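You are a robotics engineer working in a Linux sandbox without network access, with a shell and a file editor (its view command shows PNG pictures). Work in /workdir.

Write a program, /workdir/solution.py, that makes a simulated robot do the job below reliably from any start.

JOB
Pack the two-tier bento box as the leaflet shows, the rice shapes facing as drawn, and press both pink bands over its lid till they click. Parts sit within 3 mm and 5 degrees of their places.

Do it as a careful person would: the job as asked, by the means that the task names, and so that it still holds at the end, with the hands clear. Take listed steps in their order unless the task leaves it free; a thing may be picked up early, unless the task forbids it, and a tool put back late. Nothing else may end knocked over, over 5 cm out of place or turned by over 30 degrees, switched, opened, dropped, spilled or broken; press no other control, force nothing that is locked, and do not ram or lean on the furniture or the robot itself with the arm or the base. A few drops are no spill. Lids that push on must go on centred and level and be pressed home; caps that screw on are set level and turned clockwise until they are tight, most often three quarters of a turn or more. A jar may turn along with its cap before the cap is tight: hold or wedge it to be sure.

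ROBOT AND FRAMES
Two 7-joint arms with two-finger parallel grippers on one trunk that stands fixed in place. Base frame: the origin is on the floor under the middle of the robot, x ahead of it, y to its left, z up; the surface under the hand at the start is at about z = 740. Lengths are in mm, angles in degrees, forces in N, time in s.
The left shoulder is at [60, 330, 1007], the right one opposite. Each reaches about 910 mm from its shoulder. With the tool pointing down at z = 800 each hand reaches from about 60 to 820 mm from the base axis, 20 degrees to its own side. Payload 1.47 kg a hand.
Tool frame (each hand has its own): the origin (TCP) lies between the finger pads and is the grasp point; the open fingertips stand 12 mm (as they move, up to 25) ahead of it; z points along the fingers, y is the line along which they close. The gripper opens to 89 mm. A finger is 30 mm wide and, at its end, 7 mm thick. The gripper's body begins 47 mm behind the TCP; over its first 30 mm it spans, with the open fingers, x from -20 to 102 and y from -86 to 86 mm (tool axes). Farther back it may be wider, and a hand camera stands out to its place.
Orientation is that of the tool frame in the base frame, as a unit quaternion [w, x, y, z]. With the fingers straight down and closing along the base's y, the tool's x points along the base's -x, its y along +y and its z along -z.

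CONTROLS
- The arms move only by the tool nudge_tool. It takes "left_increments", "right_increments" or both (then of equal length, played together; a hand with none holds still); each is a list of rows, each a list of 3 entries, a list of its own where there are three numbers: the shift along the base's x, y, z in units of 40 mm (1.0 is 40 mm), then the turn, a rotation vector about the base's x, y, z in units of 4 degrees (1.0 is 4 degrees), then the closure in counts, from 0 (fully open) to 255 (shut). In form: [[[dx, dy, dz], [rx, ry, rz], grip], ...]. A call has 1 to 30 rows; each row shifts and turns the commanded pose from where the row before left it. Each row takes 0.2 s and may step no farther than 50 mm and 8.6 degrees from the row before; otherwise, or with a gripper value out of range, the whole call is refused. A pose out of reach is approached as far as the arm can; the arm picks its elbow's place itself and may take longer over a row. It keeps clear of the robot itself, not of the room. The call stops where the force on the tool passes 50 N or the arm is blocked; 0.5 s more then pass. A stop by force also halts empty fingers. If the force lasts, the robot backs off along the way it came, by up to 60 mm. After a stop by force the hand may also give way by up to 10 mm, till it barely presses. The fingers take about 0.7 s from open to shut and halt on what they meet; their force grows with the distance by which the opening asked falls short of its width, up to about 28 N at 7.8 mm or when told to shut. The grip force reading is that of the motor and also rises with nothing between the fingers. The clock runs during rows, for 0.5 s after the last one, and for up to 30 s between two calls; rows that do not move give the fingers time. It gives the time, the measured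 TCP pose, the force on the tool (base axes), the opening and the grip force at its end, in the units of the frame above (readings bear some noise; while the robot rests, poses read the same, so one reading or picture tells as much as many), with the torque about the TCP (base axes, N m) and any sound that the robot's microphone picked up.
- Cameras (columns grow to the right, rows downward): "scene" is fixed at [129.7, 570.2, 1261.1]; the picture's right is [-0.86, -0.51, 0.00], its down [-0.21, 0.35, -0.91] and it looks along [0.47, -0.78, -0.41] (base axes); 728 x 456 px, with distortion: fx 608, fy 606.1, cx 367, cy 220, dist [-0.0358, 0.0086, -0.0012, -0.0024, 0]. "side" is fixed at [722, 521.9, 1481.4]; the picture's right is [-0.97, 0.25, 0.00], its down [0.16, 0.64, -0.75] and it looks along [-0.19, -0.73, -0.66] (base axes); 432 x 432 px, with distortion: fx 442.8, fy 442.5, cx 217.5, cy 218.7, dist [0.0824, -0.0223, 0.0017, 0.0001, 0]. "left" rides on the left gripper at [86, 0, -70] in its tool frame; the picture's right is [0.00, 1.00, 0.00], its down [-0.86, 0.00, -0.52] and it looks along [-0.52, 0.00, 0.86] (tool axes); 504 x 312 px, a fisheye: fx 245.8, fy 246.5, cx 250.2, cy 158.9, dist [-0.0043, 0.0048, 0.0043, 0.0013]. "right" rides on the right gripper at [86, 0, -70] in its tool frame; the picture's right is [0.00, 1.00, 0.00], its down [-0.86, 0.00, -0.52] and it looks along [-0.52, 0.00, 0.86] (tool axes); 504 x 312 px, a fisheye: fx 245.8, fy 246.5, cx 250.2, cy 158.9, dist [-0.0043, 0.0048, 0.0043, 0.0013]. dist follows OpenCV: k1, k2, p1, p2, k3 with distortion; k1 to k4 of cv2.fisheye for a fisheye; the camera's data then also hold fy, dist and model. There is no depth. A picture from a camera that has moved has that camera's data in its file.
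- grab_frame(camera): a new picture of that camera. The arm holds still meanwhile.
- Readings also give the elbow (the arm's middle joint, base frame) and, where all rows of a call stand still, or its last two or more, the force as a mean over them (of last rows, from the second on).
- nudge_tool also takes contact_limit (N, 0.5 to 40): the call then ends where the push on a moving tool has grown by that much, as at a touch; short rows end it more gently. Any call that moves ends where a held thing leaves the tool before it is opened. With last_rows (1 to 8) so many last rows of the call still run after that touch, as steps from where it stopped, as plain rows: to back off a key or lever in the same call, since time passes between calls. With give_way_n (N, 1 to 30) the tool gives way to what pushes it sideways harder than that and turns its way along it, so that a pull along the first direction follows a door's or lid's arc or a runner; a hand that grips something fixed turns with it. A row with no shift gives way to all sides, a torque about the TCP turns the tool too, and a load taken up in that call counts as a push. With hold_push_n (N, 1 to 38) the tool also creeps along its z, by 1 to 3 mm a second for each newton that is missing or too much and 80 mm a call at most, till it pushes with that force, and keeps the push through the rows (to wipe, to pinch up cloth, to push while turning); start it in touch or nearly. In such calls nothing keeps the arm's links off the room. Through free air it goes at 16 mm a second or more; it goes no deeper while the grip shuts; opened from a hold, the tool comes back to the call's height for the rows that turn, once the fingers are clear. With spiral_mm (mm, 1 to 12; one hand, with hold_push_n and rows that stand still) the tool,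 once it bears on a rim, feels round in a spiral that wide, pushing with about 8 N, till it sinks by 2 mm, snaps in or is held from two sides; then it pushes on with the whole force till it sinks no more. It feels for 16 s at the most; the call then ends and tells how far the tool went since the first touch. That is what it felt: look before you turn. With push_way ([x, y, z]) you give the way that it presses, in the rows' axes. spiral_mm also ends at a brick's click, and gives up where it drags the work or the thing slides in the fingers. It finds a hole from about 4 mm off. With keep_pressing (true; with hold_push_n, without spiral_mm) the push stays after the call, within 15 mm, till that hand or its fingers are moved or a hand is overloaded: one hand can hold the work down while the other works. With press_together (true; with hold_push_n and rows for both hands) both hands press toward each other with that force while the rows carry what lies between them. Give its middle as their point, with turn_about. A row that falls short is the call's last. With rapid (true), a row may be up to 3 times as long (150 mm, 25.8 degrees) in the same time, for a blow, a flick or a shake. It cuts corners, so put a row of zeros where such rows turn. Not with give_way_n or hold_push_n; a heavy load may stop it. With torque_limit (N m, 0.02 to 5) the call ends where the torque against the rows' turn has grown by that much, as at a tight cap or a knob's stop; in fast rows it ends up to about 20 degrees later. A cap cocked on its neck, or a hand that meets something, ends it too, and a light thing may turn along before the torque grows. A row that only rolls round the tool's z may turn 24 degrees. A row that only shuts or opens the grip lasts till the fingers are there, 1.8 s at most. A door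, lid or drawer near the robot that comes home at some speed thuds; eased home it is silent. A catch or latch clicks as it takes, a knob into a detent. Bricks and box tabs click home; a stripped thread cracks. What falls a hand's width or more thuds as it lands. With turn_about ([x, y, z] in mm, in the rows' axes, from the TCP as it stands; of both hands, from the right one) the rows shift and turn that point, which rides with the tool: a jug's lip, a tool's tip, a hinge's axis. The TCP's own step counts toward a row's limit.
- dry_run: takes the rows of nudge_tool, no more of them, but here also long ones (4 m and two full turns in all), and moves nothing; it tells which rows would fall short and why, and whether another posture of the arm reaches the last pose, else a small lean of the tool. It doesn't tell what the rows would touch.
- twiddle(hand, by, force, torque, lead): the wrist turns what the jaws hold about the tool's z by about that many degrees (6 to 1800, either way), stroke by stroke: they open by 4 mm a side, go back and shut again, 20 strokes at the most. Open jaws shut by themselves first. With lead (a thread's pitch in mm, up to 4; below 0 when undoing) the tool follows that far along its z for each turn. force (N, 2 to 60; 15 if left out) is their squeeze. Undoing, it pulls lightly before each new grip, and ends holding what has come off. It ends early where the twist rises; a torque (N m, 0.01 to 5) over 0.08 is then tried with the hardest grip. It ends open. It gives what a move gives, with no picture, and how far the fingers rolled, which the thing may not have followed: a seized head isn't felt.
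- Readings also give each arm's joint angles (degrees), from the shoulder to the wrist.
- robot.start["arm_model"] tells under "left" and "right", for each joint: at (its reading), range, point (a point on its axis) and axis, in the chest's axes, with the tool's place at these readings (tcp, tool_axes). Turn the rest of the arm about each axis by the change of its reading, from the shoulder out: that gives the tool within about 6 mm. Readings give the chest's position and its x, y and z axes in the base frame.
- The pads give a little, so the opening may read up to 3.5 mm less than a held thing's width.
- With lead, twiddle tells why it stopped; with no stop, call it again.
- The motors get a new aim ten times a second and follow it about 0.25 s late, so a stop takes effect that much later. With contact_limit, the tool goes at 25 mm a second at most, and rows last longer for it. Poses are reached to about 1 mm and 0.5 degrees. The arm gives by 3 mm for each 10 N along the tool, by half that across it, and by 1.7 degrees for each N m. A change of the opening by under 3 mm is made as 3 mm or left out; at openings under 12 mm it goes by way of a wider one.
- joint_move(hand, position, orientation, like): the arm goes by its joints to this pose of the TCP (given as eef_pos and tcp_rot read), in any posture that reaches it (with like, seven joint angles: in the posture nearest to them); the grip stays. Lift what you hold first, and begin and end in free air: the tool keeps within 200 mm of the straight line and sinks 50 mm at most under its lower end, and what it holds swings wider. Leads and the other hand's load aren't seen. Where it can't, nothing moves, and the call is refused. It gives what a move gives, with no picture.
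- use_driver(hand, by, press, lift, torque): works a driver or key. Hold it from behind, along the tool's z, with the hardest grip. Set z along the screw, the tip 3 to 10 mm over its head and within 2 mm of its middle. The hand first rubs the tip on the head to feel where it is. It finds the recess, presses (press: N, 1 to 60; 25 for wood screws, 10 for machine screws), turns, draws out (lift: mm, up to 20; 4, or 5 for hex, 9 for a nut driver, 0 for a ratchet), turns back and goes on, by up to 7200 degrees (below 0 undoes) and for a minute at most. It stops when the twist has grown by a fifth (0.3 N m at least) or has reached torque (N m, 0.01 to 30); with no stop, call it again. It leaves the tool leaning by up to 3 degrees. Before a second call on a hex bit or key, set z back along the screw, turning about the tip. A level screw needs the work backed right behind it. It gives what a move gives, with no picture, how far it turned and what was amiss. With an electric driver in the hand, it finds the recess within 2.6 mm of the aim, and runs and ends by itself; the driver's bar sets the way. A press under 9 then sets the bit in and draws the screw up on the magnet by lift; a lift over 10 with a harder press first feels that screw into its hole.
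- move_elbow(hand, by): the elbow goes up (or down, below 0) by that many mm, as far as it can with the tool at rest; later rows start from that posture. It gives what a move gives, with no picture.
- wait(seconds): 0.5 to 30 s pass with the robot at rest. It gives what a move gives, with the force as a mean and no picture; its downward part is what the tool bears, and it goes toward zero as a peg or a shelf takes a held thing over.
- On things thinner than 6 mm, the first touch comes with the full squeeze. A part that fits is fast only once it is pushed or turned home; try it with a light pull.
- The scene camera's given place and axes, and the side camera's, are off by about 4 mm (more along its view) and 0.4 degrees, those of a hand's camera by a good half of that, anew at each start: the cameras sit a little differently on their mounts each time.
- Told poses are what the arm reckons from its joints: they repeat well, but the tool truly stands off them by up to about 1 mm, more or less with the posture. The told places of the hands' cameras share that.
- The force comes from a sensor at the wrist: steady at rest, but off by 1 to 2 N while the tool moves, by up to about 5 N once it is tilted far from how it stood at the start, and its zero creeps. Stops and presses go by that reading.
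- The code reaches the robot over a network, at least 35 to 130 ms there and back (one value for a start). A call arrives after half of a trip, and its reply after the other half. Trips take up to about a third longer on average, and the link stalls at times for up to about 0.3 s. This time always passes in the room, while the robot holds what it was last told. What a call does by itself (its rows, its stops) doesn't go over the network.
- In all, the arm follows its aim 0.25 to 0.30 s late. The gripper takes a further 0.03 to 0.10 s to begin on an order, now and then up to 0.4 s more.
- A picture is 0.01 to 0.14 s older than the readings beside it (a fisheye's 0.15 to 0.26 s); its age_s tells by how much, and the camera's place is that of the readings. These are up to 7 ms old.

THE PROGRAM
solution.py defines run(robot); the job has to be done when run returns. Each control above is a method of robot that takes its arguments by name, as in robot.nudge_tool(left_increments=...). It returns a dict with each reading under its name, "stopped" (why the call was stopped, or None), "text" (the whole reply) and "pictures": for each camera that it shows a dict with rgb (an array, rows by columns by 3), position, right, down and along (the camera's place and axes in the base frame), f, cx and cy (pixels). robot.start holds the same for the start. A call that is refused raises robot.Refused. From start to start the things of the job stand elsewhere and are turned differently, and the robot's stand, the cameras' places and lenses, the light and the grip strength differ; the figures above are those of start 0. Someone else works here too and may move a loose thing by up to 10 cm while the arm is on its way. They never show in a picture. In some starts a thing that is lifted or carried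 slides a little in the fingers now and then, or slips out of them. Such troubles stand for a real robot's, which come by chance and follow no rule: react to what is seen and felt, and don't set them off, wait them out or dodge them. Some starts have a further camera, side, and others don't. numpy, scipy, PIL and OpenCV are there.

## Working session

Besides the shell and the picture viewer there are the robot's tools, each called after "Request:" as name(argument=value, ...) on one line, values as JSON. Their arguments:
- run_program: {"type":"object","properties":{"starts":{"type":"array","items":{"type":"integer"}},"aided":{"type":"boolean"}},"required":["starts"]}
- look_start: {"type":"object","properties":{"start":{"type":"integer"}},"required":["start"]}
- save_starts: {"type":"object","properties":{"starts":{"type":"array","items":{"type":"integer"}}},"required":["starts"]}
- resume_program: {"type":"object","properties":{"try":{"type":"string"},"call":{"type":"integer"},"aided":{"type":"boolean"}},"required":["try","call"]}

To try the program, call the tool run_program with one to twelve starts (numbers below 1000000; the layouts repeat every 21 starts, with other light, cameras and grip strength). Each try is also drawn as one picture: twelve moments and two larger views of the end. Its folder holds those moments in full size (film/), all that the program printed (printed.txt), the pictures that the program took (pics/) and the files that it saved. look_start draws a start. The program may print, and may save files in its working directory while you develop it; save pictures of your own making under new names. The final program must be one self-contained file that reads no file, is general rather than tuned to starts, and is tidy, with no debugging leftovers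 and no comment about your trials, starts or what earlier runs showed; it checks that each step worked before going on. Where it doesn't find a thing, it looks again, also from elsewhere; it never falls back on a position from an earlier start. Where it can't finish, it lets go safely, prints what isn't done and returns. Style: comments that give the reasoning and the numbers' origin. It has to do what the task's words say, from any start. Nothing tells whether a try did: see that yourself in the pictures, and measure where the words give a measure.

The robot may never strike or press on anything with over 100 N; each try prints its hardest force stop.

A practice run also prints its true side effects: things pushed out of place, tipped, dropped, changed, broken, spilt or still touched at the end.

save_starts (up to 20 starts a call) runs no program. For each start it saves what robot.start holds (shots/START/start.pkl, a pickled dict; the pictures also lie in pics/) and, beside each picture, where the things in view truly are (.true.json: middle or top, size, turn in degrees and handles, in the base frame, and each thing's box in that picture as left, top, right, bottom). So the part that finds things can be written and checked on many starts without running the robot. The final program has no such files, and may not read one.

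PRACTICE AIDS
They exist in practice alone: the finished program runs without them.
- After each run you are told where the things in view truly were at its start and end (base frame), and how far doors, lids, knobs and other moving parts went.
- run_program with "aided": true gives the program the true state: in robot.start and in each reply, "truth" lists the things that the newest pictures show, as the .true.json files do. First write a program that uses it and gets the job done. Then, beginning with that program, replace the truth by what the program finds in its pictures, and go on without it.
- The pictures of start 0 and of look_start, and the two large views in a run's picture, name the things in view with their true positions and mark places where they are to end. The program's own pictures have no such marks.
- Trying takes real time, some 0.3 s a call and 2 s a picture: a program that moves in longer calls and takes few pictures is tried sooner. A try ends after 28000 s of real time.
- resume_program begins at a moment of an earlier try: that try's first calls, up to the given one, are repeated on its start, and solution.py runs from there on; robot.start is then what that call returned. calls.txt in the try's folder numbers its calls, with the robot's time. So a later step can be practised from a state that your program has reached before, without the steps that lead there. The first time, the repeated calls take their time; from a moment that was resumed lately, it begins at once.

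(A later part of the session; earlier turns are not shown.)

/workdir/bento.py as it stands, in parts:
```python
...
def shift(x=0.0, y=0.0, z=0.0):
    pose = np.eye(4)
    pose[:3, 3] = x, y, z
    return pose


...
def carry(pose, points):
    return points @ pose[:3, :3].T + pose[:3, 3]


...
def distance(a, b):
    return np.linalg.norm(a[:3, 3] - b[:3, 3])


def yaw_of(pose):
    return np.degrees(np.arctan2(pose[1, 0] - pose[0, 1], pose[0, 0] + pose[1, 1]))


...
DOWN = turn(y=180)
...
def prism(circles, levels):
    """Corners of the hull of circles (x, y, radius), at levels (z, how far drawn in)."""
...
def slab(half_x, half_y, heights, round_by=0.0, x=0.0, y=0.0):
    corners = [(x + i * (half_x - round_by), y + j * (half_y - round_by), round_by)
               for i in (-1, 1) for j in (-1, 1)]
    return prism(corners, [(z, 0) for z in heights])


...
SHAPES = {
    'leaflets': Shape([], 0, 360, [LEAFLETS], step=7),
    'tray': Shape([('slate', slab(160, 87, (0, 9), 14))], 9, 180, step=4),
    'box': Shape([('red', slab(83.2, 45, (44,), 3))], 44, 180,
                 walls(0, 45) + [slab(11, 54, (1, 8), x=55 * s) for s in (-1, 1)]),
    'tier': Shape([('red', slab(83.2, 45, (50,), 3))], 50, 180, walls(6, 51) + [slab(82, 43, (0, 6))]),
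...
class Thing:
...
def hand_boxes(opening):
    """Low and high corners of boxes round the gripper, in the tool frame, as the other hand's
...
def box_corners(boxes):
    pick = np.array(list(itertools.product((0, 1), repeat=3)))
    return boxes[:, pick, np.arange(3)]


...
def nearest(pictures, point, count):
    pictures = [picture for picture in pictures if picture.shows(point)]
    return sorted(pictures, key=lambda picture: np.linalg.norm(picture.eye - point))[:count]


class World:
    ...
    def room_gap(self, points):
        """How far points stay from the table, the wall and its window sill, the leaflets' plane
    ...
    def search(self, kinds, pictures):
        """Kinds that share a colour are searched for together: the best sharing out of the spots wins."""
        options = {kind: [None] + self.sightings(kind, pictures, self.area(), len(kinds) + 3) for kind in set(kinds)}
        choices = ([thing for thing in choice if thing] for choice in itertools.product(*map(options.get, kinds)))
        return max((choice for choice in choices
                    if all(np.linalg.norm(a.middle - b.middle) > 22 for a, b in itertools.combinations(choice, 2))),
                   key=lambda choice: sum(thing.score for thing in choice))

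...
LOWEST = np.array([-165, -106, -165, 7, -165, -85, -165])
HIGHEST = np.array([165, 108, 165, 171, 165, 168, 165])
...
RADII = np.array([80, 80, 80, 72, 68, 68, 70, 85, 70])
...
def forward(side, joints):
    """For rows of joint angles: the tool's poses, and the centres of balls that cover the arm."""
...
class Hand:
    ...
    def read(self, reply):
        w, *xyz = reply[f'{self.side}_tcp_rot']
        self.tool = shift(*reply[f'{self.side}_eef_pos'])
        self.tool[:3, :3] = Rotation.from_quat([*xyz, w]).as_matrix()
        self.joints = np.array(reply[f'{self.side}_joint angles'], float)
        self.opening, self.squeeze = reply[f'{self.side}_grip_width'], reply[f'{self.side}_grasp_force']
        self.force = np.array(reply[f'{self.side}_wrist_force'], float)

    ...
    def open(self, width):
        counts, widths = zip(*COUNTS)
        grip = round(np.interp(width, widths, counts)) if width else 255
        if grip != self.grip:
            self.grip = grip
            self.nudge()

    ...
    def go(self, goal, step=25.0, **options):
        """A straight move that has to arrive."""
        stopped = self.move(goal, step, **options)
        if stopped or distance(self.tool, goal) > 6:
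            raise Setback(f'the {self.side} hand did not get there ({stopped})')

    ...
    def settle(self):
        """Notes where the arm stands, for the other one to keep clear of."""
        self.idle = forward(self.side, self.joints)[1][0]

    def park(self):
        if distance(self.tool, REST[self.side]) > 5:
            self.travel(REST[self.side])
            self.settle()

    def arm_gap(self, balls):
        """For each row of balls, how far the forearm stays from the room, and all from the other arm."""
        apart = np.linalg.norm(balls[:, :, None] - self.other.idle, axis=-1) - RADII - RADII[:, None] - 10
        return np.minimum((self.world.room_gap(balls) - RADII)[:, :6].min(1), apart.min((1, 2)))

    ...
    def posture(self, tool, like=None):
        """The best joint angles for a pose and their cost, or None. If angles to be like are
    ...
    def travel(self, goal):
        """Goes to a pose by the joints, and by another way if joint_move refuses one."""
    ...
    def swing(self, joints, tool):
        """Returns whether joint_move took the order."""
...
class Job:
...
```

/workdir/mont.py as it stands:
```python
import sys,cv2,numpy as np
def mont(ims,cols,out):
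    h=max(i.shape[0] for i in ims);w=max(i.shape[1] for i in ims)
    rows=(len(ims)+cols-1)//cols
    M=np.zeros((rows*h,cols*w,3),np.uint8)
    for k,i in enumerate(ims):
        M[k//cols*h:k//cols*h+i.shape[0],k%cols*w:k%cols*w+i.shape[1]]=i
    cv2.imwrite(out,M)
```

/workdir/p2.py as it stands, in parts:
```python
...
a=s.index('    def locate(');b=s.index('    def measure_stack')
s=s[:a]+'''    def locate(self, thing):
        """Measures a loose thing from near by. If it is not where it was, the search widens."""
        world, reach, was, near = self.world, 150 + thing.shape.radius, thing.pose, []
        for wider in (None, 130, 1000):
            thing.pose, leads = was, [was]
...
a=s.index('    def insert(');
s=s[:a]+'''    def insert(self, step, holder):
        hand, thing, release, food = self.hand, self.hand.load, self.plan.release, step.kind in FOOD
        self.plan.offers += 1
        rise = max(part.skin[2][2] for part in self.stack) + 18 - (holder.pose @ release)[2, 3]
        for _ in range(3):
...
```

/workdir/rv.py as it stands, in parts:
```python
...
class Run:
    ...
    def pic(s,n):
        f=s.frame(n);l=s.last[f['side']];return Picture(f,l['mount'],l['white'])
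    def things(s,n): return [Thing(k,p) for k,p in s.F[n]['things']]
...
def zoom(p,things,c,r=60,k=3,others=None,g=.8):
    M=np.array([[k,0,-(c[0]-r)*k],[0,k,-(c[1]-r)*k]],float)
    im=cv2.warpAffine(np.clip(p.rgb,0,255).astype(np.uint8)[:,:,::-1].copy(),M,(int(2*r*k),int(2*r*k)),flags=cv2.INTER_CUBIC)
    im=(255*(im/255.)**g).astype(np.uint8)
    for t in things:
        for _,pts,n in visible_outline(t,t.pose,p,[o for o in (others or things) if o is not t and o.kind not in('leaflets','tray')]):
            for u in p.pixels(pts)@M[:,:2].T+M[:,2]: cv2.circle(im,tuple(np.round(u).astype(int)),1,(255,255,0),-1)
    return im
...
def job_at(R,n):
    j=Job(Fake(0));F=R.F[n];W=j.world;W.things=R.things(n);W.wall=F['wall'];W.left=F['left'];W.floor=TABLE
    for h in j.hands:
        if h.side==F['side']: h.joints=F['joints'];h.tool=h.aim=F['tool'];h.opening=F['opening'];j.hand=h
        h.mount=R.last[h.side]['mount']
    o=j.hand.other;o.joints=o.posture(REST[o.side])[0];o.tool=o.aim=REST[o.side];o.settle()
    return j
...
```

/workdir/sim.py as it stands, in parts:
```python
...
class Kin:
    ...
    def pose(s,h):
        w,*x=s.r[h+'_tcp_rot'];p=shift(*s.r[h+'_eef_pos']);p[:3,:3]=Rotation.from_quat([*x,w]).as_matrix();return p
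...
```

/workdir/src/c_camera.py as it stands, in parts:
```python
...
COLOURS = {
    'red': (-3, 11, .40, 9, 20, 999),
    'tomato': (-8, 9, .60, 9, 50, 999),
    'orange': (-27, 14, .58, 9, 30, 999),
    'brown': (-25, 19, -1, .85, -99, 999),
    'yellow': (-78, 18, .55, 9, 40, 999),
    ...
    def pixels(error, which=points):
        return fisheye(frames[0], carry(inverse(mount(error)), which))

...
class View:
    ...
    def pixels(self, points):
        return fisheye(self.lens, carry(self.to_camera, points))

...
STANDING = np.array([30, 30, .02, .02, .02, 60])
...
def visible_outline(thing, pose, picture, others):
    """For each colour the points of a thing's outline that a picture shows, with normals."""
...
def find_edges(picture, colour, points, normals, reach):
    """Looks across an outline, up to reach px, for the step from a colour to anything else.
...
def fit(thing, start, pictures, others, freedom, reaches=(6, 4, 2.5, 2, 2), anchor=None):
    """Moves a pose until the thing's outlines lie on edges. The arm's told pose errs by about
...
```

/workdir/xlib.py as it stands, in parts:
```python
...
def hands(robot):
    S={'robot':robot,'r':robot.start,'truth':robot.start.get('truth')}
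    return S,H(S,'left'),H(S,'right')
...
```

View /workdir/v/a.png

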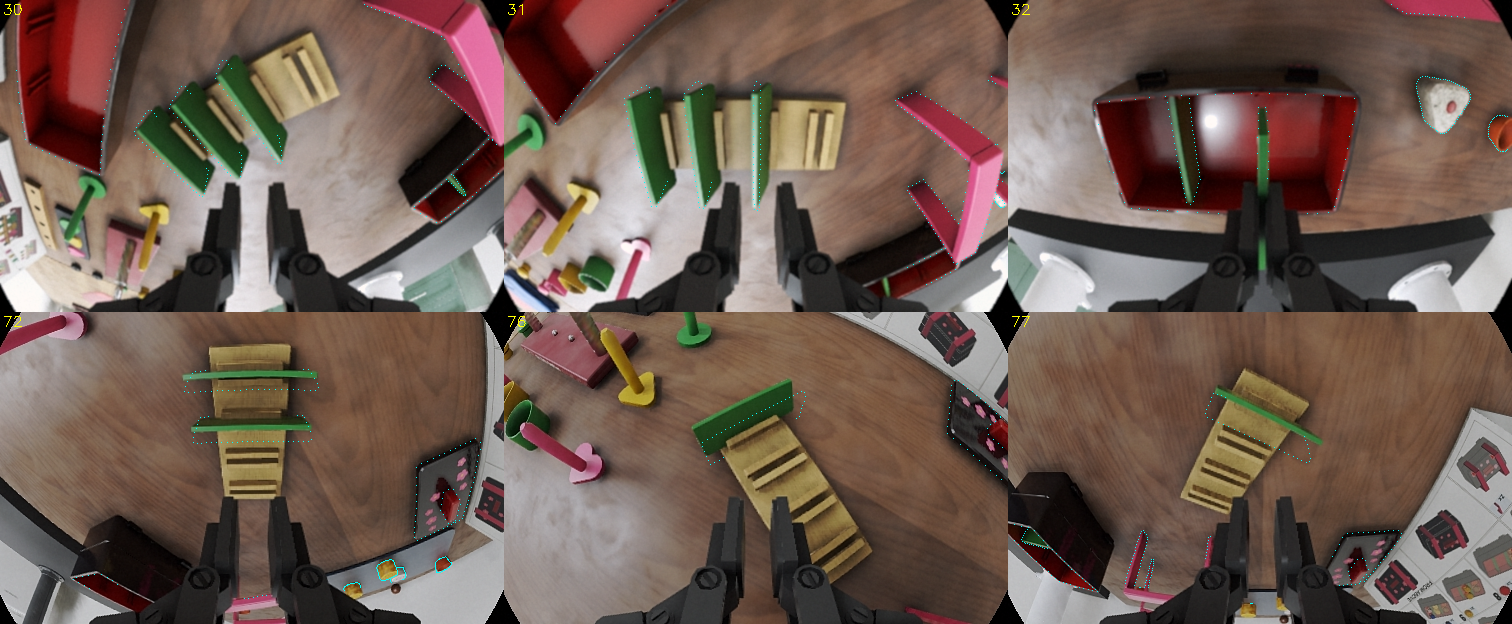

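```bash
cd /workdir && cat > t1.py <<'E'
from rv import *
R=Run('031_19');ims=[]
for n in (185,189,208):
    p=R.pic(n);th=R.things(n);lid=[t for t in th if t.kind=='lid'][0]
    r=fit(lid,lid.pose,[p],th,STANDING,(8,5,3,2,2),p);print(n,r.merit,r.edges,r.contrast,r.points,r.pose[:3,3],yaw_of(r.pose))
    c=p.pixels(lid.middle)
    ims.append(zoom(p,[lid],c,110,2.3,th))
    for col,pts,nn in visible_outline(lid,lid.pose,p,[o for o in th if o.kind=='band']):
        o,s,q,cc=find_edges(p,col,pts,nn,3);print(col,len(pts),(o/s).round(1),q.mean().round(2),cc.mean().round(2)) if n==189 else 0
mont(ims,3,'v/a.png')
E
OMP_NUM_THREADS=1 python t1.py
```

```text
185 0.3721991989524196 0.5423861006688421 0.5053836158053442 78 [300. 105. 824.] -90.5838556539081
189 0.0783053209381975 0.21836603007849117 0.16757095106877387 70 [301.6 107.7 824. ] -89.75281977924212
red 15 [-0.7 -1.4 -2.9 -2.3 -2.1 -2.2 -2.1 -2.  -2.8 -0.2  0.9  0.6  0.6  0.7  0.3] 0.63 0.37
black 56 [-2.8 -2.9 -2.9 -1.9 -2.4 -2.4 -2.5 -2.6 -2.3 -2.2 -1.4  0.  -3.3 -2.2 -2.1 -2.1 -1.9 -1.9 -2.  -2.  -1.9 -1.9 -2.1 -1.8  0.6  0.6 -1.7 -1.1 -1.  -0.7 -1.2 -1.2  1.   0.6 -0.2  0.4  0.4 -2.4 -2.4
 -2.5  1.   0.7 -0.  -1.3 -1.3 -1.6 -1.5 -1.6 -1.4 -1.3 -1.4 -1.3 -1.2 -1.2 -1.3 -1.6] 0.29 0.04
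208 0.14390971221771387 0.18678301303028189 0.3329825051248492 67 [300.1 105.8 824. ] -92.6079430864139
```

View /workdir/v/a.png

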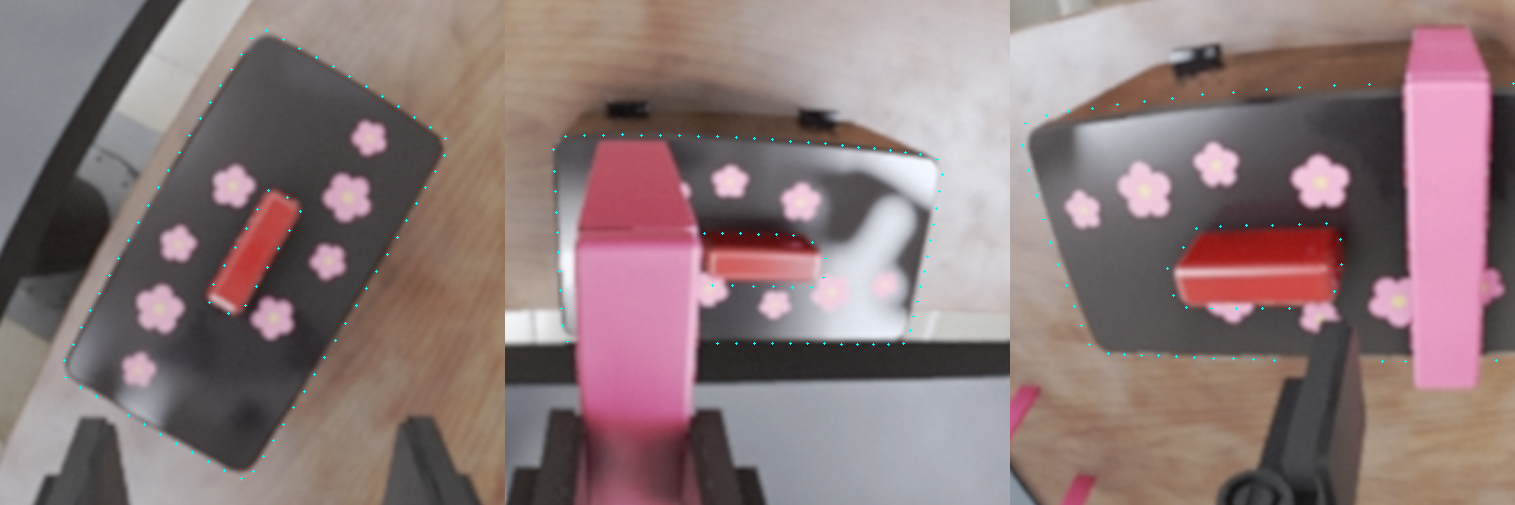

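```bash
cd /workdir && cat > t1.py <<'E'
from rv import *
import bento
from scipy.optimize import minimize
data=[]
R=Run('031_19')
for n in (181,182,183,185,189,190,191,192,193,204,205,208,211,214):
    p=R.pic(n);th=R.things(n if n!=181 and n!=182 else 183);lid=[t for t in th if t.kind=='lid'][0];data.append((n,p,[t for t in th if t.kind=='band'],lid.pose))
for r in ('031_0','031_12','031_16'):
    R=Run(r);th=R.things(20);lid=[t for t in th if t.kind=='lid'][0]
    ps=nearest([R.pic(n) for n in range(1,13)],lid.middle,2)
    for p in ps: data.append((r,p,[t for t in th if t.kind in('band','tier','box')],lid.pose))
def mk(v):
    hx,hy,rd,top,bev,ax,ay,az=v
    black=prism([(i*(hx-rd),j*(hy-rd),rd) for i in(-1,1) for j in(-1,1)],[(6,0),(top-bev,0),(top-.3*bev,.3*bev),(top,bev)])
    SHAPES['lid'].looks=[('red',slab(ax,ay,(15,az),1.5)),('black',black)]
def ev(v,show=False):
    mk(v);out=[]
    for n,p,o,pose in data:
        t=Thing('lid',pose);r=fit(t,pose,[p],o,STANDING,(8,5,3,2,2),p);out.append(r.edges)
        if show: print(n,f'{r.merit:.2f} {r.edges:.2f}',r.pose[:2,3],round(yaw_of(r.pose),1))
    return np.mean(out)
v=np.array([86.5,47.5,5,15,3,23.5,6.5,39.]);best=ev(v);print(best)
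for st in (1,.5,.25):
  for rep in range(2):
    for i in range(8):
        for d in(-st,st):
            w=v.copy();w[i]+=d
            if w[4]<=0.2 or w[4]>=w[2]: continue
            e=ev(w)
            if e>best: best,v=e,w
    print(st,round(best,3),v.round(2))
ev(v,True)
E
time OMP_NUM_THREADS=1 python t1.py
```

```text
0.3787829338838091
1 0.388 [86.5 46.5  6.  15.   2.  23.5  5.5 38. ]
1 0.402 [86.5 46.5  7.  15.   2.  23.5  6.5 37. ]
0.5 0.405 [86.5 46.5  7.  14.5  1.5 23.5  6.5 37. ]
0.5 0.406 [86.5 46.5  6.5 14.5  1.5 23.5  6.5 37. ]
0.25 0.406 [86.5 46.5  6.5 14.5  1.5 23.5  6.5 37. ]
0.25 0.406 [86.5 46.5  6.5 14.5  1.5 23.5  6.5 37. ]
181 0.50 0.52 [ 800.6 -124.5] 88.3
182 0.54 0.53 [ 799.6 -123.8] 88.0
183 0.36 0.48 [ 800.2 -124.2] 87.1
185 0.42 0.45 [300.6 105.6] -90.3
189 0.08 0.31 [301.2 106.7] -91.4
190 0.18 0.39 [300.5 106. ] -91.0
191 0.14 0.36 [301.3 106. ] -91.3
192 0.33 0.45 [301.5 105. ] -90.5
193 0.05 0.22 [286.7 105.8] -89.9
204 0.31 0.51 [300.7 106.6] -90.5
205 0.24 0.40 [300.6 103.5] -90.4
208 0.37 0.51 [299.8 106.6] -90.4
211 0.07 0.28 [301.  106.9] -90.7
214 0.20 0.49 [301.4 108.2] -90.0
031_0 0.25 0.42 [ 792.2 -212.4] 91.7
031_0 0.29 0.38 [ 793.5 -211.9] 91.1
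031_12 0.37 0.49 [ 799.6 -146.7] 89.5
031_12 0.45 0.40 [ 801.4 -147.2] 89.3
031_16 0.13 0.27 [ 799.9 -124.8] 89.5
031_16 0.12 0.25 [ 804.1 -124.1] 87.2
real	0m17.336s
user	0m17.202s
sys	0m0.112s
```

```bash
cd /workdir && python - <<'E'
s=open('t1.py').read()
s=s.replace("[(6,0),(top-bev,0),(top-.3*bev,.3*bev),(top,bev)])","[(top-bev,0),(top,0)])").replace("v=np.array([86.5,47.5,5,15,3,23.5,6.5,39.])","v=np.array([86,47,5,13,1.3,23.5,6.5,38.])").replace("slab(ax,ay,(15,az),1.5)","slab(ax,ay,(15,az),1.5)")
open('t1.py','w').write(s)
E
cat >> t1.py <<'E'
ims=[]
for n,p,o,pose in data:
    if n in(185,189,204,205,208,211):
        t=Thing('lid',pose);t.pose=fit(t,pose,[p],o,STANDING,(8,5,3,2,2),p).pose
        ims.append(zoom(p,[t],p.pixels(t.middle),135,1.8,o+[t]))
mont(ims,3,'v/a.png')
E
time OMP_NUM_THREADS=1 python t1.py
```

```text
0.40176781341004614
1 0.424 [86.  48.   6.  13.   0.3 23.5  6.5 37. ]
1 0.427 [86.  48.   7.  12.   0.3 23.5  6.5 36. ]
0.5 0.444 [86.5 48.   7.  12.   0.3 23.5  6.5 36.5]
0.5 0.452 [87.  48.   6.5 11.5  0.8 23.5  6.5 36. ]
0.25 0.454 [87.  48.   6.5 11.5  0.8 23.5  6.8 35.8]
0.25 0.454 [87.  48.   6.5 11.5  0.8 23.5  6.8 35.8]
181 0.51 0.54 [ 800.8 -123.9] 88.2
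182 0.64 0.66 [ 800.  -124.5] 88.2
183 0.48 0.58 [ 800.2 -124.3] 88.1
185 0.50 0.68 [300.1 105.6] -90.5
189 0.09 0.30 [300.9 106.2] -91.0
190 0.18 0.38 [299.7 105.9] -91.2
191 0.15 0.33 [301.1 105.8] -90.8
192 0.32 0.45 [300.9 105.4] -90.7
193 0.05 0.22 [286.7 105.4] -89.9
204 0.37 0.58 [300.4 106.5] -90.3
205 0.29 0.49 [301.  103.8] -90.3
208 0.40 0.55 [300.2 106.3] -90.5
211 0.08 0.33 [300.7 106.8] -90.6
214 0.23 0.53 [301.  107.8] -90.0
031_0 0.29 0.44 [ 792.2 -212. ] 90.6
031_0 0.35 0.39 [ 793.9 -211.8] 90.8
031_12 0.47 0.55 [ 800.4 -146.4] 89.6
031_12 0.48 0.44 [ 801.  -147.2] 89.3
031_16 0.14 0.30 [ 800.  -124.5] 88.5
031_16 0.30 0.32 [ 800.4 -124. ] 85.7
real	0m16.042s
user	0m15.967s
sys	0m0.084s
```

View /workdir/v/a.png

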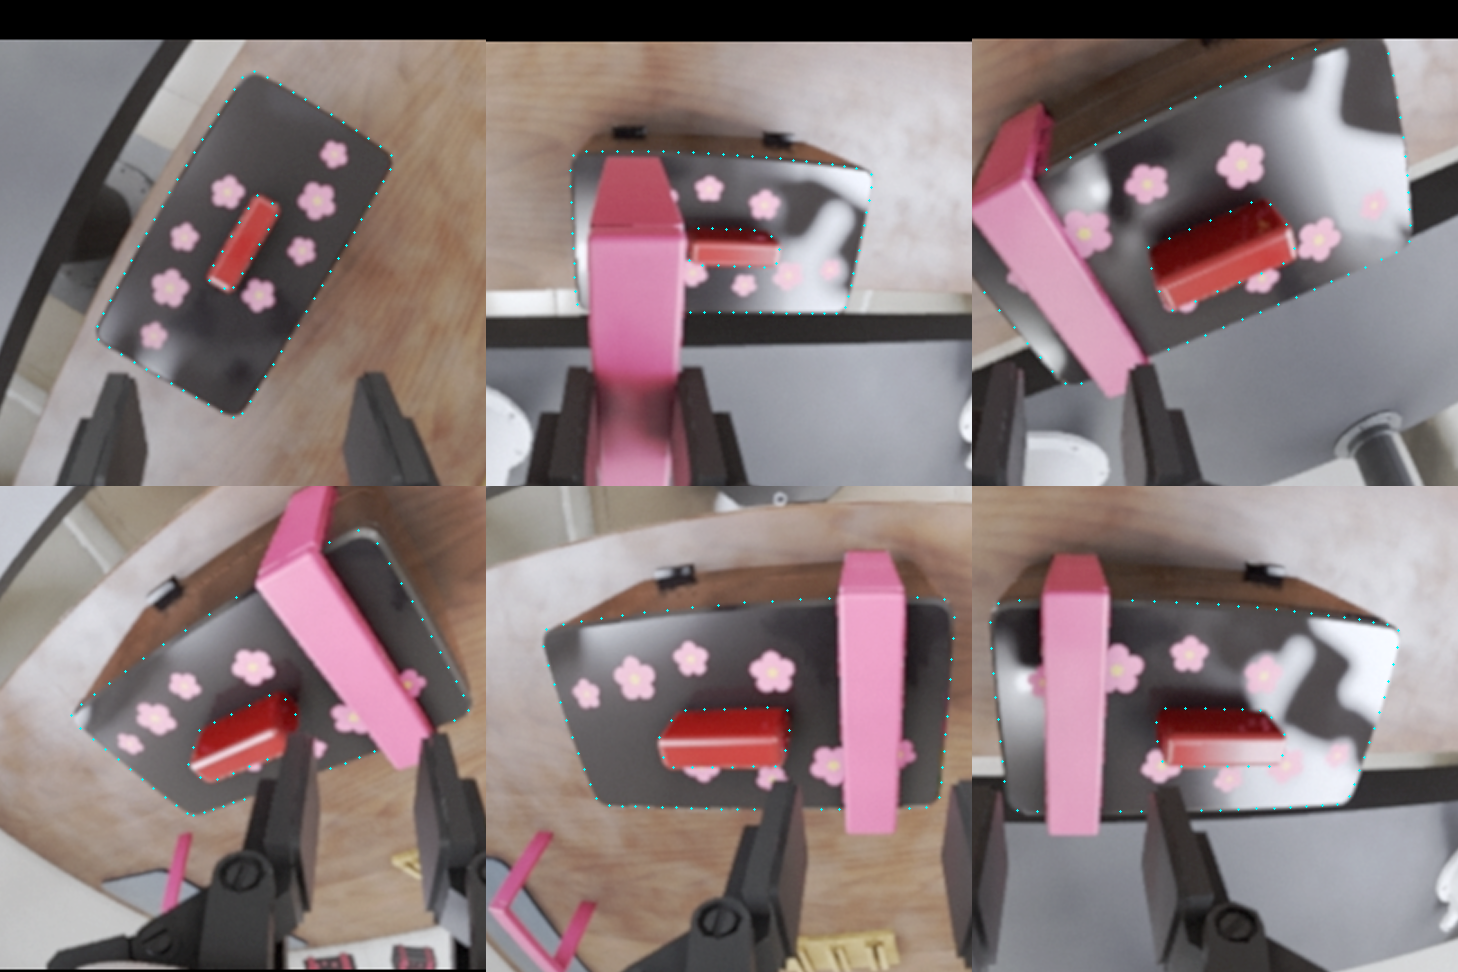

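```bash
cd /workdir && python - <<'E'
s=open('t1.py').read()
s=s[:s.index('v=np.array([86,47')]
s+='''
v=np.array([87,48,6.5,11.5,.01,23.5,6.7,36.3]);mk(v)
for c in [(0,999,-1,.20,-99,85),(0,999,-1,.15,-99,999),(0,999,-1,.10,-99,999),(0,999,-1,.07,-99,999)]:
    COLOURS['black']=c;o1=[];o2=[]
    for n,p,o,pose in data:
        p.shares.pop('black',None)
        t=Thing('lid',pose);r=fit(t,pose,[p],o,STANDING,(8,5,3,2,2),p);o1.append(f'{100*r.merit:.0f}/{distance(r.pose,pose):.0f}')
        o2.append(max(fit(t,shift(*d)@pose,[p],o,STANDING,(8,5,3,2,2),p).merit for d in((30,20),(-35,10),(0,-40),(20,60))))
    print(c,*o1);print('  wrong',(100*np.array(o2)).round())
'''
open('t1.py','w').write(s)
E
OMP_NUM_THREADS=1 python t1.py; grep -nE "RESULT (cup|tomato|meatball)" runs/031_start{19,12}/log.txt | sed -E 's/.*start//; s/ c[0-9]+ / /;s/  +/ /g' | cut -c1-140
```

```text
(0, 999, -1, 0.2, -99, 85) 51/0 63/1 49/1 50/1 9/2 18/1 15/1 32/1 5/13 36/1 29/2 40/1 6/2 21/3 29/2 35/1 47/2 49/2 15/2 23/1
  wrong [18. 27. 23. 16.  4. 14. 16. 17.  6. 21.  8. 13.  3.  3.  3.  8. 12. 17.  4.  8.]
(0, 999, -1, 0.15, -99, 999) 57/0 59/1 43/1 18/1 21/2 16/1 23/1 24/1 12/1 23/1 43/1 39/1 19/2 32/3 32/2 44/1 46/2 45/2 24/2 36/1
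  wrong [18. 22. 21.  5.  7.  8.  8.  7.  4. 13. 14. 15.  7.  6.  4. 11. 12. 15.  6.  8.]
(0, 999, -1, 0.1, -99, 999) 45/1 45/1 36/1 17/1 20/1 19/1 22/1 21/1 23/1 25/1 39/1 29/1 20/1 31/3 34/2 40/1 26/2 29/2 35/2 27/1
  wrong [14. 15. 16.  6.  8.  8.  9.  4.  6. 13. 12.  9.  6.  8.  6. 13.  6.  8.  8.  8.]
(0, 999, -1, 0.07, -99, 999) 30/1 28/1 24/1 13/1 15/1 12/1 16/1 17/1 22/0 21/1 28/1 20/1 17/1 25/3 24/1 27/1 15/2 18/2 36/2 24/1
  wrong [ 8.  9. 10.  4.  6.  6.  7.  2.  5. 10.  7.  5.  4.  8.  6.  9.  3.  4. 10.  8.]
19/log.txt:131:655s p85 RESULT cup [3. 0.] 1.9,2.2,0.0 y-0.0 t0.0 m0.13 e0.28 n48 true [-0.1 -0.7] y66.0 t0 z789.0
19/log.txt:141:694s p91 RESULT cup [2. 0.] 0.4,-1.9,0.0 y-0.0 t0.0 m0.11 e0.32 n62 true [-0. -1.5] y64.0 t0 z789.0
19/log.txt:151:740s p96 RESULT cup [1. 0.] -0.8,0.6,0.0 y0.0 t0.0 m0.14 e0.35 n58 true [-0.9 0.3] y-173.0 t0 z789.0
19/log.txt:175:848s p110 RESULT meatball [5.7 0. ] -5.4,-1.9,0.0 y-0.0 t0.0 m0.36 e0.58 n22 true [-1.1 0.2] y-48.0 t0 z793.0
19/log.txt:180:877s p113 RESULT meatball [1.7 0. ] 1.6,0.7,0.0 y0.0 t0.0 m0.31 e0.44 n18 true [3.9 2.2] y-48.0 t0 z793.0
19/log.txt:207:984s p128 RESULT tomato [0.8 0. ] 0.6,0.5,0.0 y0.0 t0.0 m0.11 e0.25 n40 true [-0.8 -0.1] y20.0 t0 z793.0
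19/log.txt:263:1203s p156 RESULT cup [3.9 0. ] 3.6,-1.5,0.0 y-0.0 t0.0 m0.12 e0.40 n29 true [1.9 0.2] y64.0 t0 z789.0
19/log.txt:267:1217s p158 RESULT cup [2.1 0. ] 0.0,2.1,-0.0 y0.0 t0.0 m0.17 e0.39 n48 true [-0.9 0.3] y-173.0 t0 z789.0
19/log.txt:272:1235s p161 RESULT meatball [2.6 0. ] -2.3,-1.2,0.0 y0.0 t0.0 m0.37 e0.53 n20 true [3.7 1.8] y-48.0 t0 z793.0
19/log.txt:277:1264s p164 RESULT meatball [2.1 0. ] -1.9,0.9,0.0 y0.0 t0.0 m0.30 e0.52 n19 true [6.8 3.2] y-48.0 t0 z793.0
19/log.txt:282:1281s p167 RESULT tomato [3.4 0. ] -3.1,-1.4,-0.0 y0.0 t0.0 m0.22 e0.37 n28 true [-0.8 -0. ] y20.0 t0 z793.0
19/log.txt:287:1308s p170 RESULT tomato [2.2 0. ] -2.2,0.3,0.0 y-0.0 t0.0 m0.15 e0.36 n29 true [-0.8 -0.1] y21.0 t0 z793.0
19/log.txt:292:1335s p173 RESULT tomato [3.5 0. ] -3.1,-1.6,0.0 y-0.0 t0.0 m0.19 e0.40 n28 true [ 0.2 -0.1] y21.0 t0 z793.0
19/log.txt:297:1362s p176 RESULT tomato [3.5 0. ] -3.2,-1.3,0.0 y-0.0 t0.0 m0.18 e0.40 n29 true [-0.8 -0.2] y21.0 t0 z793.0
12/log.txt:110:524s p64 RESULT cup [0.5 0. ] 0.0,-0.5,0.0 y-0.0 t0.0 m0.39 e0.43 n56 true [-0.1 -0.7] y-117.0 t0 z789.0
12/log.txt:127:612s p73 RESULT cup [0.3 0. ] 0.2,-0.1,0.0 y0.0 t0.0 m0.18 e0.36 n55 true [ 1.1 -0.8] y-166.0 t0 z789.0
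```

```bash
cd /workdir && cat > t2.py <<'E'
from rv import *
ims=[]
for r,ns in (('031_19',(84,85,90,96,109,110,127,156,167,170)),('031_12',(64,73))):
  R=Run(r)
  for n in ns:
    p=R.pic(n);th=R.things(n);tier=[t for t in th if t.kind=='tier'][0]
    c=p.pixels(carry(tier.pose,np.array([-57,0,25.])))
    im=zoom(p,[],c,70,2.7,th);cv2.putText(im,str(n),(2,14),0,.5,(0,255,255),1);ims.append(im)
mont(ims,4,'v/a.png')
E
OMP_NUM_THREADS=1 python t2.py
```

```text
(no output)
```

View /workdir/v/a.png

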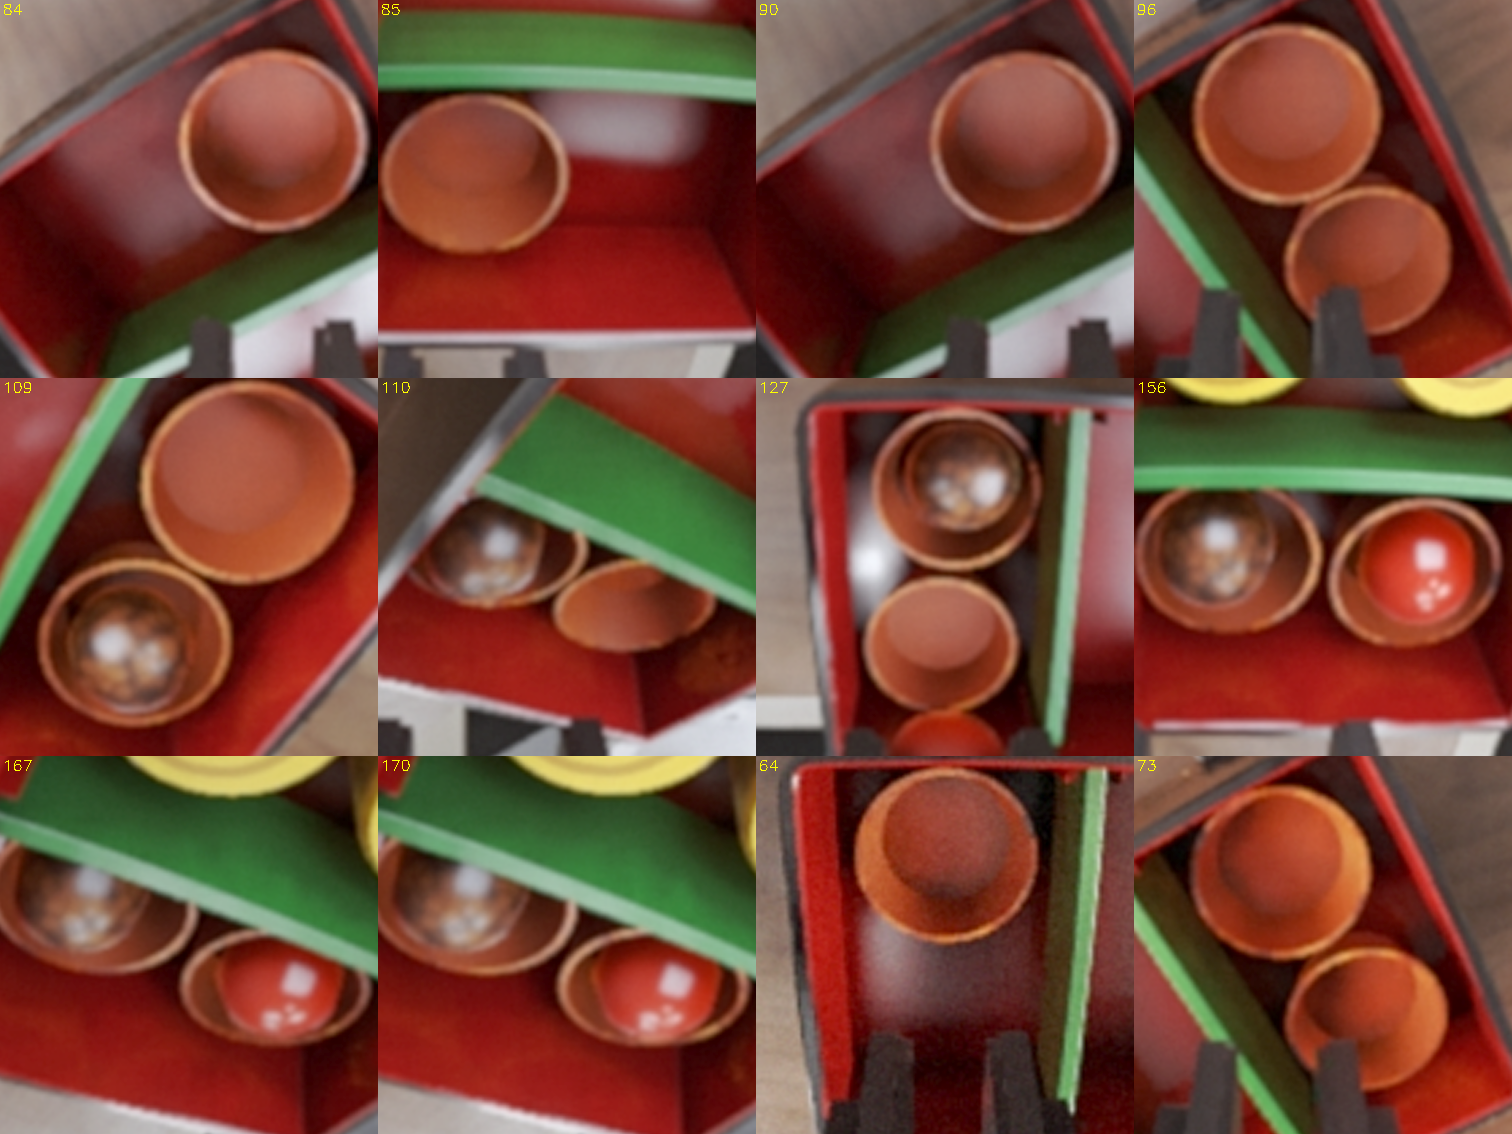

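```bash
cd /workdir && cat > t3.py <<'E'
from rv import *
R=Run('031_19')
for n in (116,119,122):
    F=R.F[n];j=job_at(R,n);h=j.hand
    print(n,F['joints'],F['tool'][:3,3],round(yaw_of(F['tool']@DOWN)),F['wall'])
    t=F['tool'].copy();t[2,3]=793;q=h.posture(t,F['joints'])[0];b=forward('right',q)[1][0];print('  q',q);print('  balls',b.round().tolist());print('  gaps',(j.world.room_gap(b)-RADII).round())
    print('  hand',j.world.room_gap(carry(t,box_corners(hand_boxes(38)))).min(1).round())
E
OMP_NUM_THREADS=1 python t3.py; grep -h "blocked" runs/031_start19/log.txt | cut -c1-230; head -c 600 runs/031_start19/calls.txt; echo; grep -c . runs/031_start0/calls.txt; grep -n -i "refus" runs/031_start0/calls.txt | head -3 | cut -c1-300; tail -14 runs/031_start0/log.txt | cut -c1-200
```

```text
116 [ -5.  -15.   -0.9 156.5  -0.6  38.7 -95.3] [ 382.1 -363.4  836.8] -90 -498.0
  q [ -56.3  -10.9   53.7  157.9   17.2   29.9 -108. ]
  balls [[82.0, -286.0, 1301.0], [127.0, -297.0, 1248.0], [171.0, -315.0, 1196.0], [214.0, -333.0, 1144.0], [258.0, -351.0, 1092.0], [303.0, -361.0, 1040.0], [383.0, -363.0, 963.0], [383.0, -333.0, 883.0], [382.0, -363.0, 823.0]]
  gaps [132. 121. 103.  80.  36.   7.  12.  58.  13.]
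  hand [ 29.  36.  69.  79.  29.  36.  69.  79. 100.  44.  42.  78. 115. 129.]
119 [  -4.3  -15.    -1.7  156.6   -0.9   38.5 -125.4] [ 382.  -363.9  836.5] -60 -498.0
  q [ -55.1  -10.6   52.2  157.9   16.6   29.8 -138. ]
  balls [[81.0, -288.0, 1301.0], [127.0, -299.0, 1249.0], [171.0, -316.0, 1197.0], [214.0, -334.0, 1144.0], [257.0, -352.0, 1092.0], [303.0, -363.0, 1040.0], [383.0, -363.0, 963.0], [367.0, -338.0, 883.0], [382.0, -364.0, 823.0]]
  gaps [130. 119. 102.  79.  34.   6.  11.  58.  13.]
  hand [ 29.  36.  69.  79.  29.  36.  69.  79.  86.  28.  31.  76. 116. 123.]
122 [-61.3 -23.7  58.6 155.5  31.1  41.9 150.8] [ 382.6 -364.2  828.1] 0 -498.0
  q [-71.8 -17.1  70.8 156.9  30.9  32.9 151.5]
  balls [[85.0, -249.0, 1292.0], [132.0, -265.0, 1242.0], [174.0, -288.0, 1191.0], [216.0, -311.0, 1141.0], [259.0, -334.0, 1090.0], [305.0, -350.0, 1040.0], [383.0, -365.0, 963.0], [353.0, -364.0, 883.0], [383.0, -364.0, 823.0]]
  gaps [169. 153. 130.  92.  49.  19.  10.  49.  13.]
  hand [ 29.  36.  69.  79.  29.  36.  69.  65.  81.  31.  41.  99. 116. 102.]
896s c665 p116    .. nudge_tool stopped in row 5 (right hand): the arm was blocked; the commanded pose is now the measured one  [([382.9, -363.0, 792.9], [-0.1, -1.1, -0.4])]
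917s c680 p119    .. nudge_tool stopped in row 5 (right hand): the arm was blocked; the commanded pose is now the measured one  [([382.8, -363.0, 792.8], [-0.2, -1.1, -0.2])]
1 1.0 s nudge_tool
2 4.1 s joint_move
3 7.2 s joint_move
4 8.2 s joint_move
5 9.3 s wait
6 9.3 s grab_frame
7 11.2 s joint_move
8 12.2 s wait
9 12.3 s grab_frame
10 16.1 s joint_move
11 17.2 s wait
12 17.2 s grab_frame
13 19.6 s joint_move
14 20.6 s wait
15 20.7 s grab_frame
16 23.3 s joint_move
17 24.9 s joint_move
18 26.1 s joint_move
19 27.1 s wait
20 27.2 s grab_frame
21 28.6 s joint_move
22 29.7 s wait
23 29.7 s grab_frame
24 31.6 s joint_move
25 32.6 s wait
26 32.7 s grab_frame
27 34.4 s joint_move
28 35.4 s wait
29 35.5 s grab_frame
30 37.3 s joint_move
31 38.3 s wait
32 38.4 s grab_fra
189
248s c170 p33  SETBACK joint_move was refused: it found no way there; nothing moved m0.49 e0.66 n40
252s c172 p33  SETBACK joint_move was refused: it found no way there; nothing moved m0.49 e0.66 n40
252s c172 p33  SETBACK joint_move was refused: it found no way there; nothing moved m0.49 e0.66 n40
252s c172 p33  SETBACK joint_move was refused: it found no way there; nothing moved m0.49 e0.66 n40
252s c172 p33  SETBACK the right arm has no free way m0.49 e0.66 n40
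255s c175 p34   load  m0.45 e0.62 n43 d [-0.1  0.5  0.1] 0.0 39.6 3.7 | true [597.0, 62.0, 1264.0] y98.0 t82 err [-0.1  1.   1.7] dy4.9
255s c175 p34 == heart (-57, 0, 4)
255s c175 p34  SETBACK joint_move was refused: it found no way there; nothing moved m0.45 e0.62 n43
255s c175 p34  SETBACK joint_move was refused: it found no way there; nothing moved m0.45 e0.62 n43
257s c176 p34  SETBACK joint_move was refused: it found no way there; nothing moved m0.45 e0.62 n43
259s c177 p34  SETBACK joint_move was refused: it found no way there; nothing moved m0.45 e0.62 n43
259s c177 p34  SETBACK the right arm has no free way m0.45 e0.62 n43
264s c181 p35   load  m0.52 e0.65 n43 d [-0.1 -0.  -0. ] 0.0 39.6 3.6 | true [379.0, -505.0, 783.0] y-76.0 t0 err [ 1.2 -0.7 -0.3] dy1.1
267s c182 p35   release 380.3,-506.0,740.0 y-74.9 t0.2 [ 0.1 -0.3 -1. ]
```

```bash
cd /workdir && grep -H " load " runs/0{29,30,31}_start*/log.txt | python -c "
import sys,re
for l in sys.stdin:
    m=re.search(r't(\d+) err \[ *(\S+) +(\S+) +([^\] ]+) *\]',l)
    if m and (abs(float(m[4]))>1.8 or int(m[1])>2 or 'SLID' in l): print(re.sub(' +',' ',re.sub(r'runs/|start|/log.txt| c\d+','',l)).strip()[:150])
"; ls runs/031_start0
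```

```text
029_12:610s p86 load SLID m0.38 e0.66 n24 d [-1.9 -0. 2.3] 0.0 23.6 0.1 | true [362.0, 16.0, 874.0] y50.0 t1 err [ 0.8 -0.8 -3.7]
029_12:613s p87 load m0.34 e0.68 n24 d [ 0.2 0. -0.2] 0.0 23.6 0.0 | true [362.0, 16.0, 862.0] y50.0 t1 err [ 0.7 -0.8 -3.7]
029_12:624s p88 load m0.34 e0.65 n23 d [-0. -0. -0.] 0.0 23.6 0.0 | true [362.0, 16.0, 874.0] y50.0 t1 err [ 0.8 -0.7 -3.2]
029_12:626s p89 load m0.34 e0.68 n23 d [ 0.3 0. -0.4] 0.0 23.6 0.1 | true [362.0, 16.0, 862.0] y50.0 t1 err [ 1. -0.7 -3.8]
029_12:637s p90 load m0.38 e0.68 n23 d [-0.2 -0. 0.1] 0.0 23.6 0.1 | true [362.0, 16.0, 874.0] y50.0 t1 err [ 0.9 -0.6 -3.6]
029_12:639s p91 load m0.33 e0.68 n23 d [ 0.1 -0. -0.1] 0.0 23.6 0.1 | true [363.0, 16.0, 862.0] y50.0 t1 err [ 0.2 -0.5 -4.1]
029_16:176s p26 load m0.38 e0.77 n16 d [-0. 0. 0.3] -0.0 4.0 25.2 | true [341.0, -44.0, 816.0] y-90.0 t0 err [-0.6 0.2 3.3] dy-0.3
029_16:187s p27 load m0.39 e0.77 n16 d [-0. 0. 0.2] -0.0 4.0 25.8 | true [341.0, -45.0, 821.0] y-90.0 t0 err [ 0.2 -0.3 2.7] dy-0.3
029_16:189s p28 load m0.38 e0.78 n16 d [-0. -0. 0.3] -0.0 4.0 25.8 | true [342.0, -45.0, 817.0] y-90.0 t0 err [-0.5 0. 2.5] dy-0.3
029_16:201s p29 load m0.38 e0.77 n16 d [-0. 0. 0.3] -0.0 4.0 25.8 | true [342.0, -45.0, 821.0] y-90.0 t0 err [-0.3 -0.3 2.5] dy-0.3
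029_16:203s p30 load m0.38 e0.77 n16 d [-0. -0. 0.3] -0.0 4.0 25.8 | true [342.0, -45.0, 817.0] y-90.0 t0 err [ 0.2 -0.4 2.4] dy-0.3
029_16:214s p31 load m0.39 e0.78 n16 d [-0. -0. 0.1] -0.0 4.0 25.5 | true [342.0, -46.0, 821.0] y-90.0 t0 err [ 0.4 -0.1 2.2] dy-0.3
029_16:217s p32 load m0.38 e0.76 n16 d [-0. -0. 0.4] -0.0 4.0 25.0 | true [343.0, -46.0, 817.0] y-90.0 t0 err [-0.4 0.3 2.4] dy-0.3
029_16:228s p33 load m0.37 e0.77 n15 d [-0. -0. 0.] -0.0 4.0 25.7 | true [343.0, -46.0, 821.0] y-90.0 t0 err [-0.5 -0.3 2.6] dy-0.3
029_16:230s p34 load m0.38 e0.76 n16 d [-0. -0. 0.3] -0.0 4.0 25.6 | true [343.0, -46.0, 816.0] y-90.0 t0 err [-0.1 0.2 3.4] dy-0.3
030_16:177s p26 load m0.00 e0.01 n16 d [ 0. -0. 0.1] -0.0 0.0 22.8 | true [478.0, 20.0, 742.0] y-108.0 t90 err [ 0.7 17.5 97.7] dy3.6
030_16:180s p27 load m0.00 e0.00 n16 d [-0. -0. -0.] -0.0 0.0 23.0 | true [342.0, 12.0, 761.0] y-90.0 t0 err [ -1. -56.3 58.4] dy0.2
031_0:233s p31 load m0.32 e0.52 n40 d [-0.2 -0.2 -0.2] -0.0 39.6 3.2 | true [607.0, -304.0, 933.0] y40.0 t35 err [1.6 0.6 0.5] dy-4.3
031_0:239s p32 load m0.48 e0.64 n40 d [-0.1 -0. -0. ] 0.0 39.6 4.4 | true [464.0, -44.0, 1075.0] y40.0 t35 err [0.9 1.2 1.2] dy-4.5
031_0:245s p33 load m0.49 e0.66 n40 d [-0.1 -0. -0.1] 0.0 39.6 3.7 | true [465.0, -132.0, 1065.0] y40.0 t35 err [1.1 0.6 0.9] dy-4.6
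031_0:255s p34 load m0.45 e0.62 n43 d [-0.1 0.5 0.1] 0.0 39.6 3.7 | true [597.0, 62.0, 1264.0] y98.0 t82 err [-0.1 1. 1.7] dy4.9
031_16:654s p91 load SLID m0.44 e0.75 n16 d [-0. -0. 2.7] -0.0 4.0 25.7 | true [646.0, 152.0, 791.0] y-117.0 t1 err [-3.6 3.3 0.4] dy-0.2
031_16:686s p95 load m0.00 e0.02 n16 d [-0. -0. -0.1] -0.0 0.0 22.6 | true [647.0, 91.0, 756.0] y67.0 t113 err [ 1. 61.9 38.4] dy-3.9
031_19:601s p79 load SLID m0.45 e0.63 n37 d [-1.6 0. 2.8] -0.0 38.3 2.1 | true [360.0, -98.0, 782.0] y82.0 t3 err [ 0.5 0. -4.1]
031_19:677s p89 load SLID m0.32 e0.56 n24 d [-2.2 0. 3.2] -0.0 23.8 0.0 | true [323.0, 158.0, 858.0] y154.0 t1 err [ 0.4 0.5 -4.1]
031_19:728s p95 load SLID m0.23 e0.47 n21 d [-2.4 0. 1.8] 0.0 23.1 0.0 | true [317.0, 161.0, 859.0] y-83.0 t2 err [-1.5 -1.3 -4.2]
calls.txt
film
film.png
frames.pkl
log.txt
pics
printed.txt
solution.py
```

```bash
cd /workdir && cp solution.py solution_keep.py && cat bento.py > solution.py && cat >> solution.py <<'E'

def run(robot):
    import pickle
    j=Job(robot);h=j.hands[1];l=j.hands[0]
    h.go(shift(y=max(-300 - h.tool[1, 3], 0)) @ h.aim);h.settle()
    l.park()
    rng=np.random.default_rng(int(abs(robot.start['pictures']['scene']['position'][0])*10))
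    h.travel(shift(450,-200,1050)@DOWN)
    out=[]
    while len(out)<220:
        q=h.joints+rng.uniform(-1,1,7)*(25,25,25,25,60,40,120)
        if (q<LOWEST).any() or (q>HIGHEST).any() or not -70<q[5]<70 or abs(q[0]+q[2])>60 or abs(q[2])>70: continue
        T,B=forward('right',np.linspace(h.joints,q,6))
        p=T[:,:3,3]
        if p[:,2].min()<930 or p[:,2].max()>1300 or p[:,0].min()<330 or p[:,0].max()>720 or p[:,1].min()<-330 or p[:,1].max()>80: continue
        if h.arm_gap(B).min()<25 or (j.world.room_gap(B)-RADII).min()<25: continue
        a=h.joints.copy();h.refused=np.zeros((0,7))
        ok=h.swing(q,T[-1])
        out.append((a,q,ok,h.joints.copy()))
    pickle.dump(out,open('jm.pkl','wb'));print(sum(o[2] for o in out),len(out))
E
```

```text
(no output)
```

Request:
run_program(starts=[0,3])

```text
start 0: the simulator could not run this start; take another

start 3: the simulator could not run this start; take another
```

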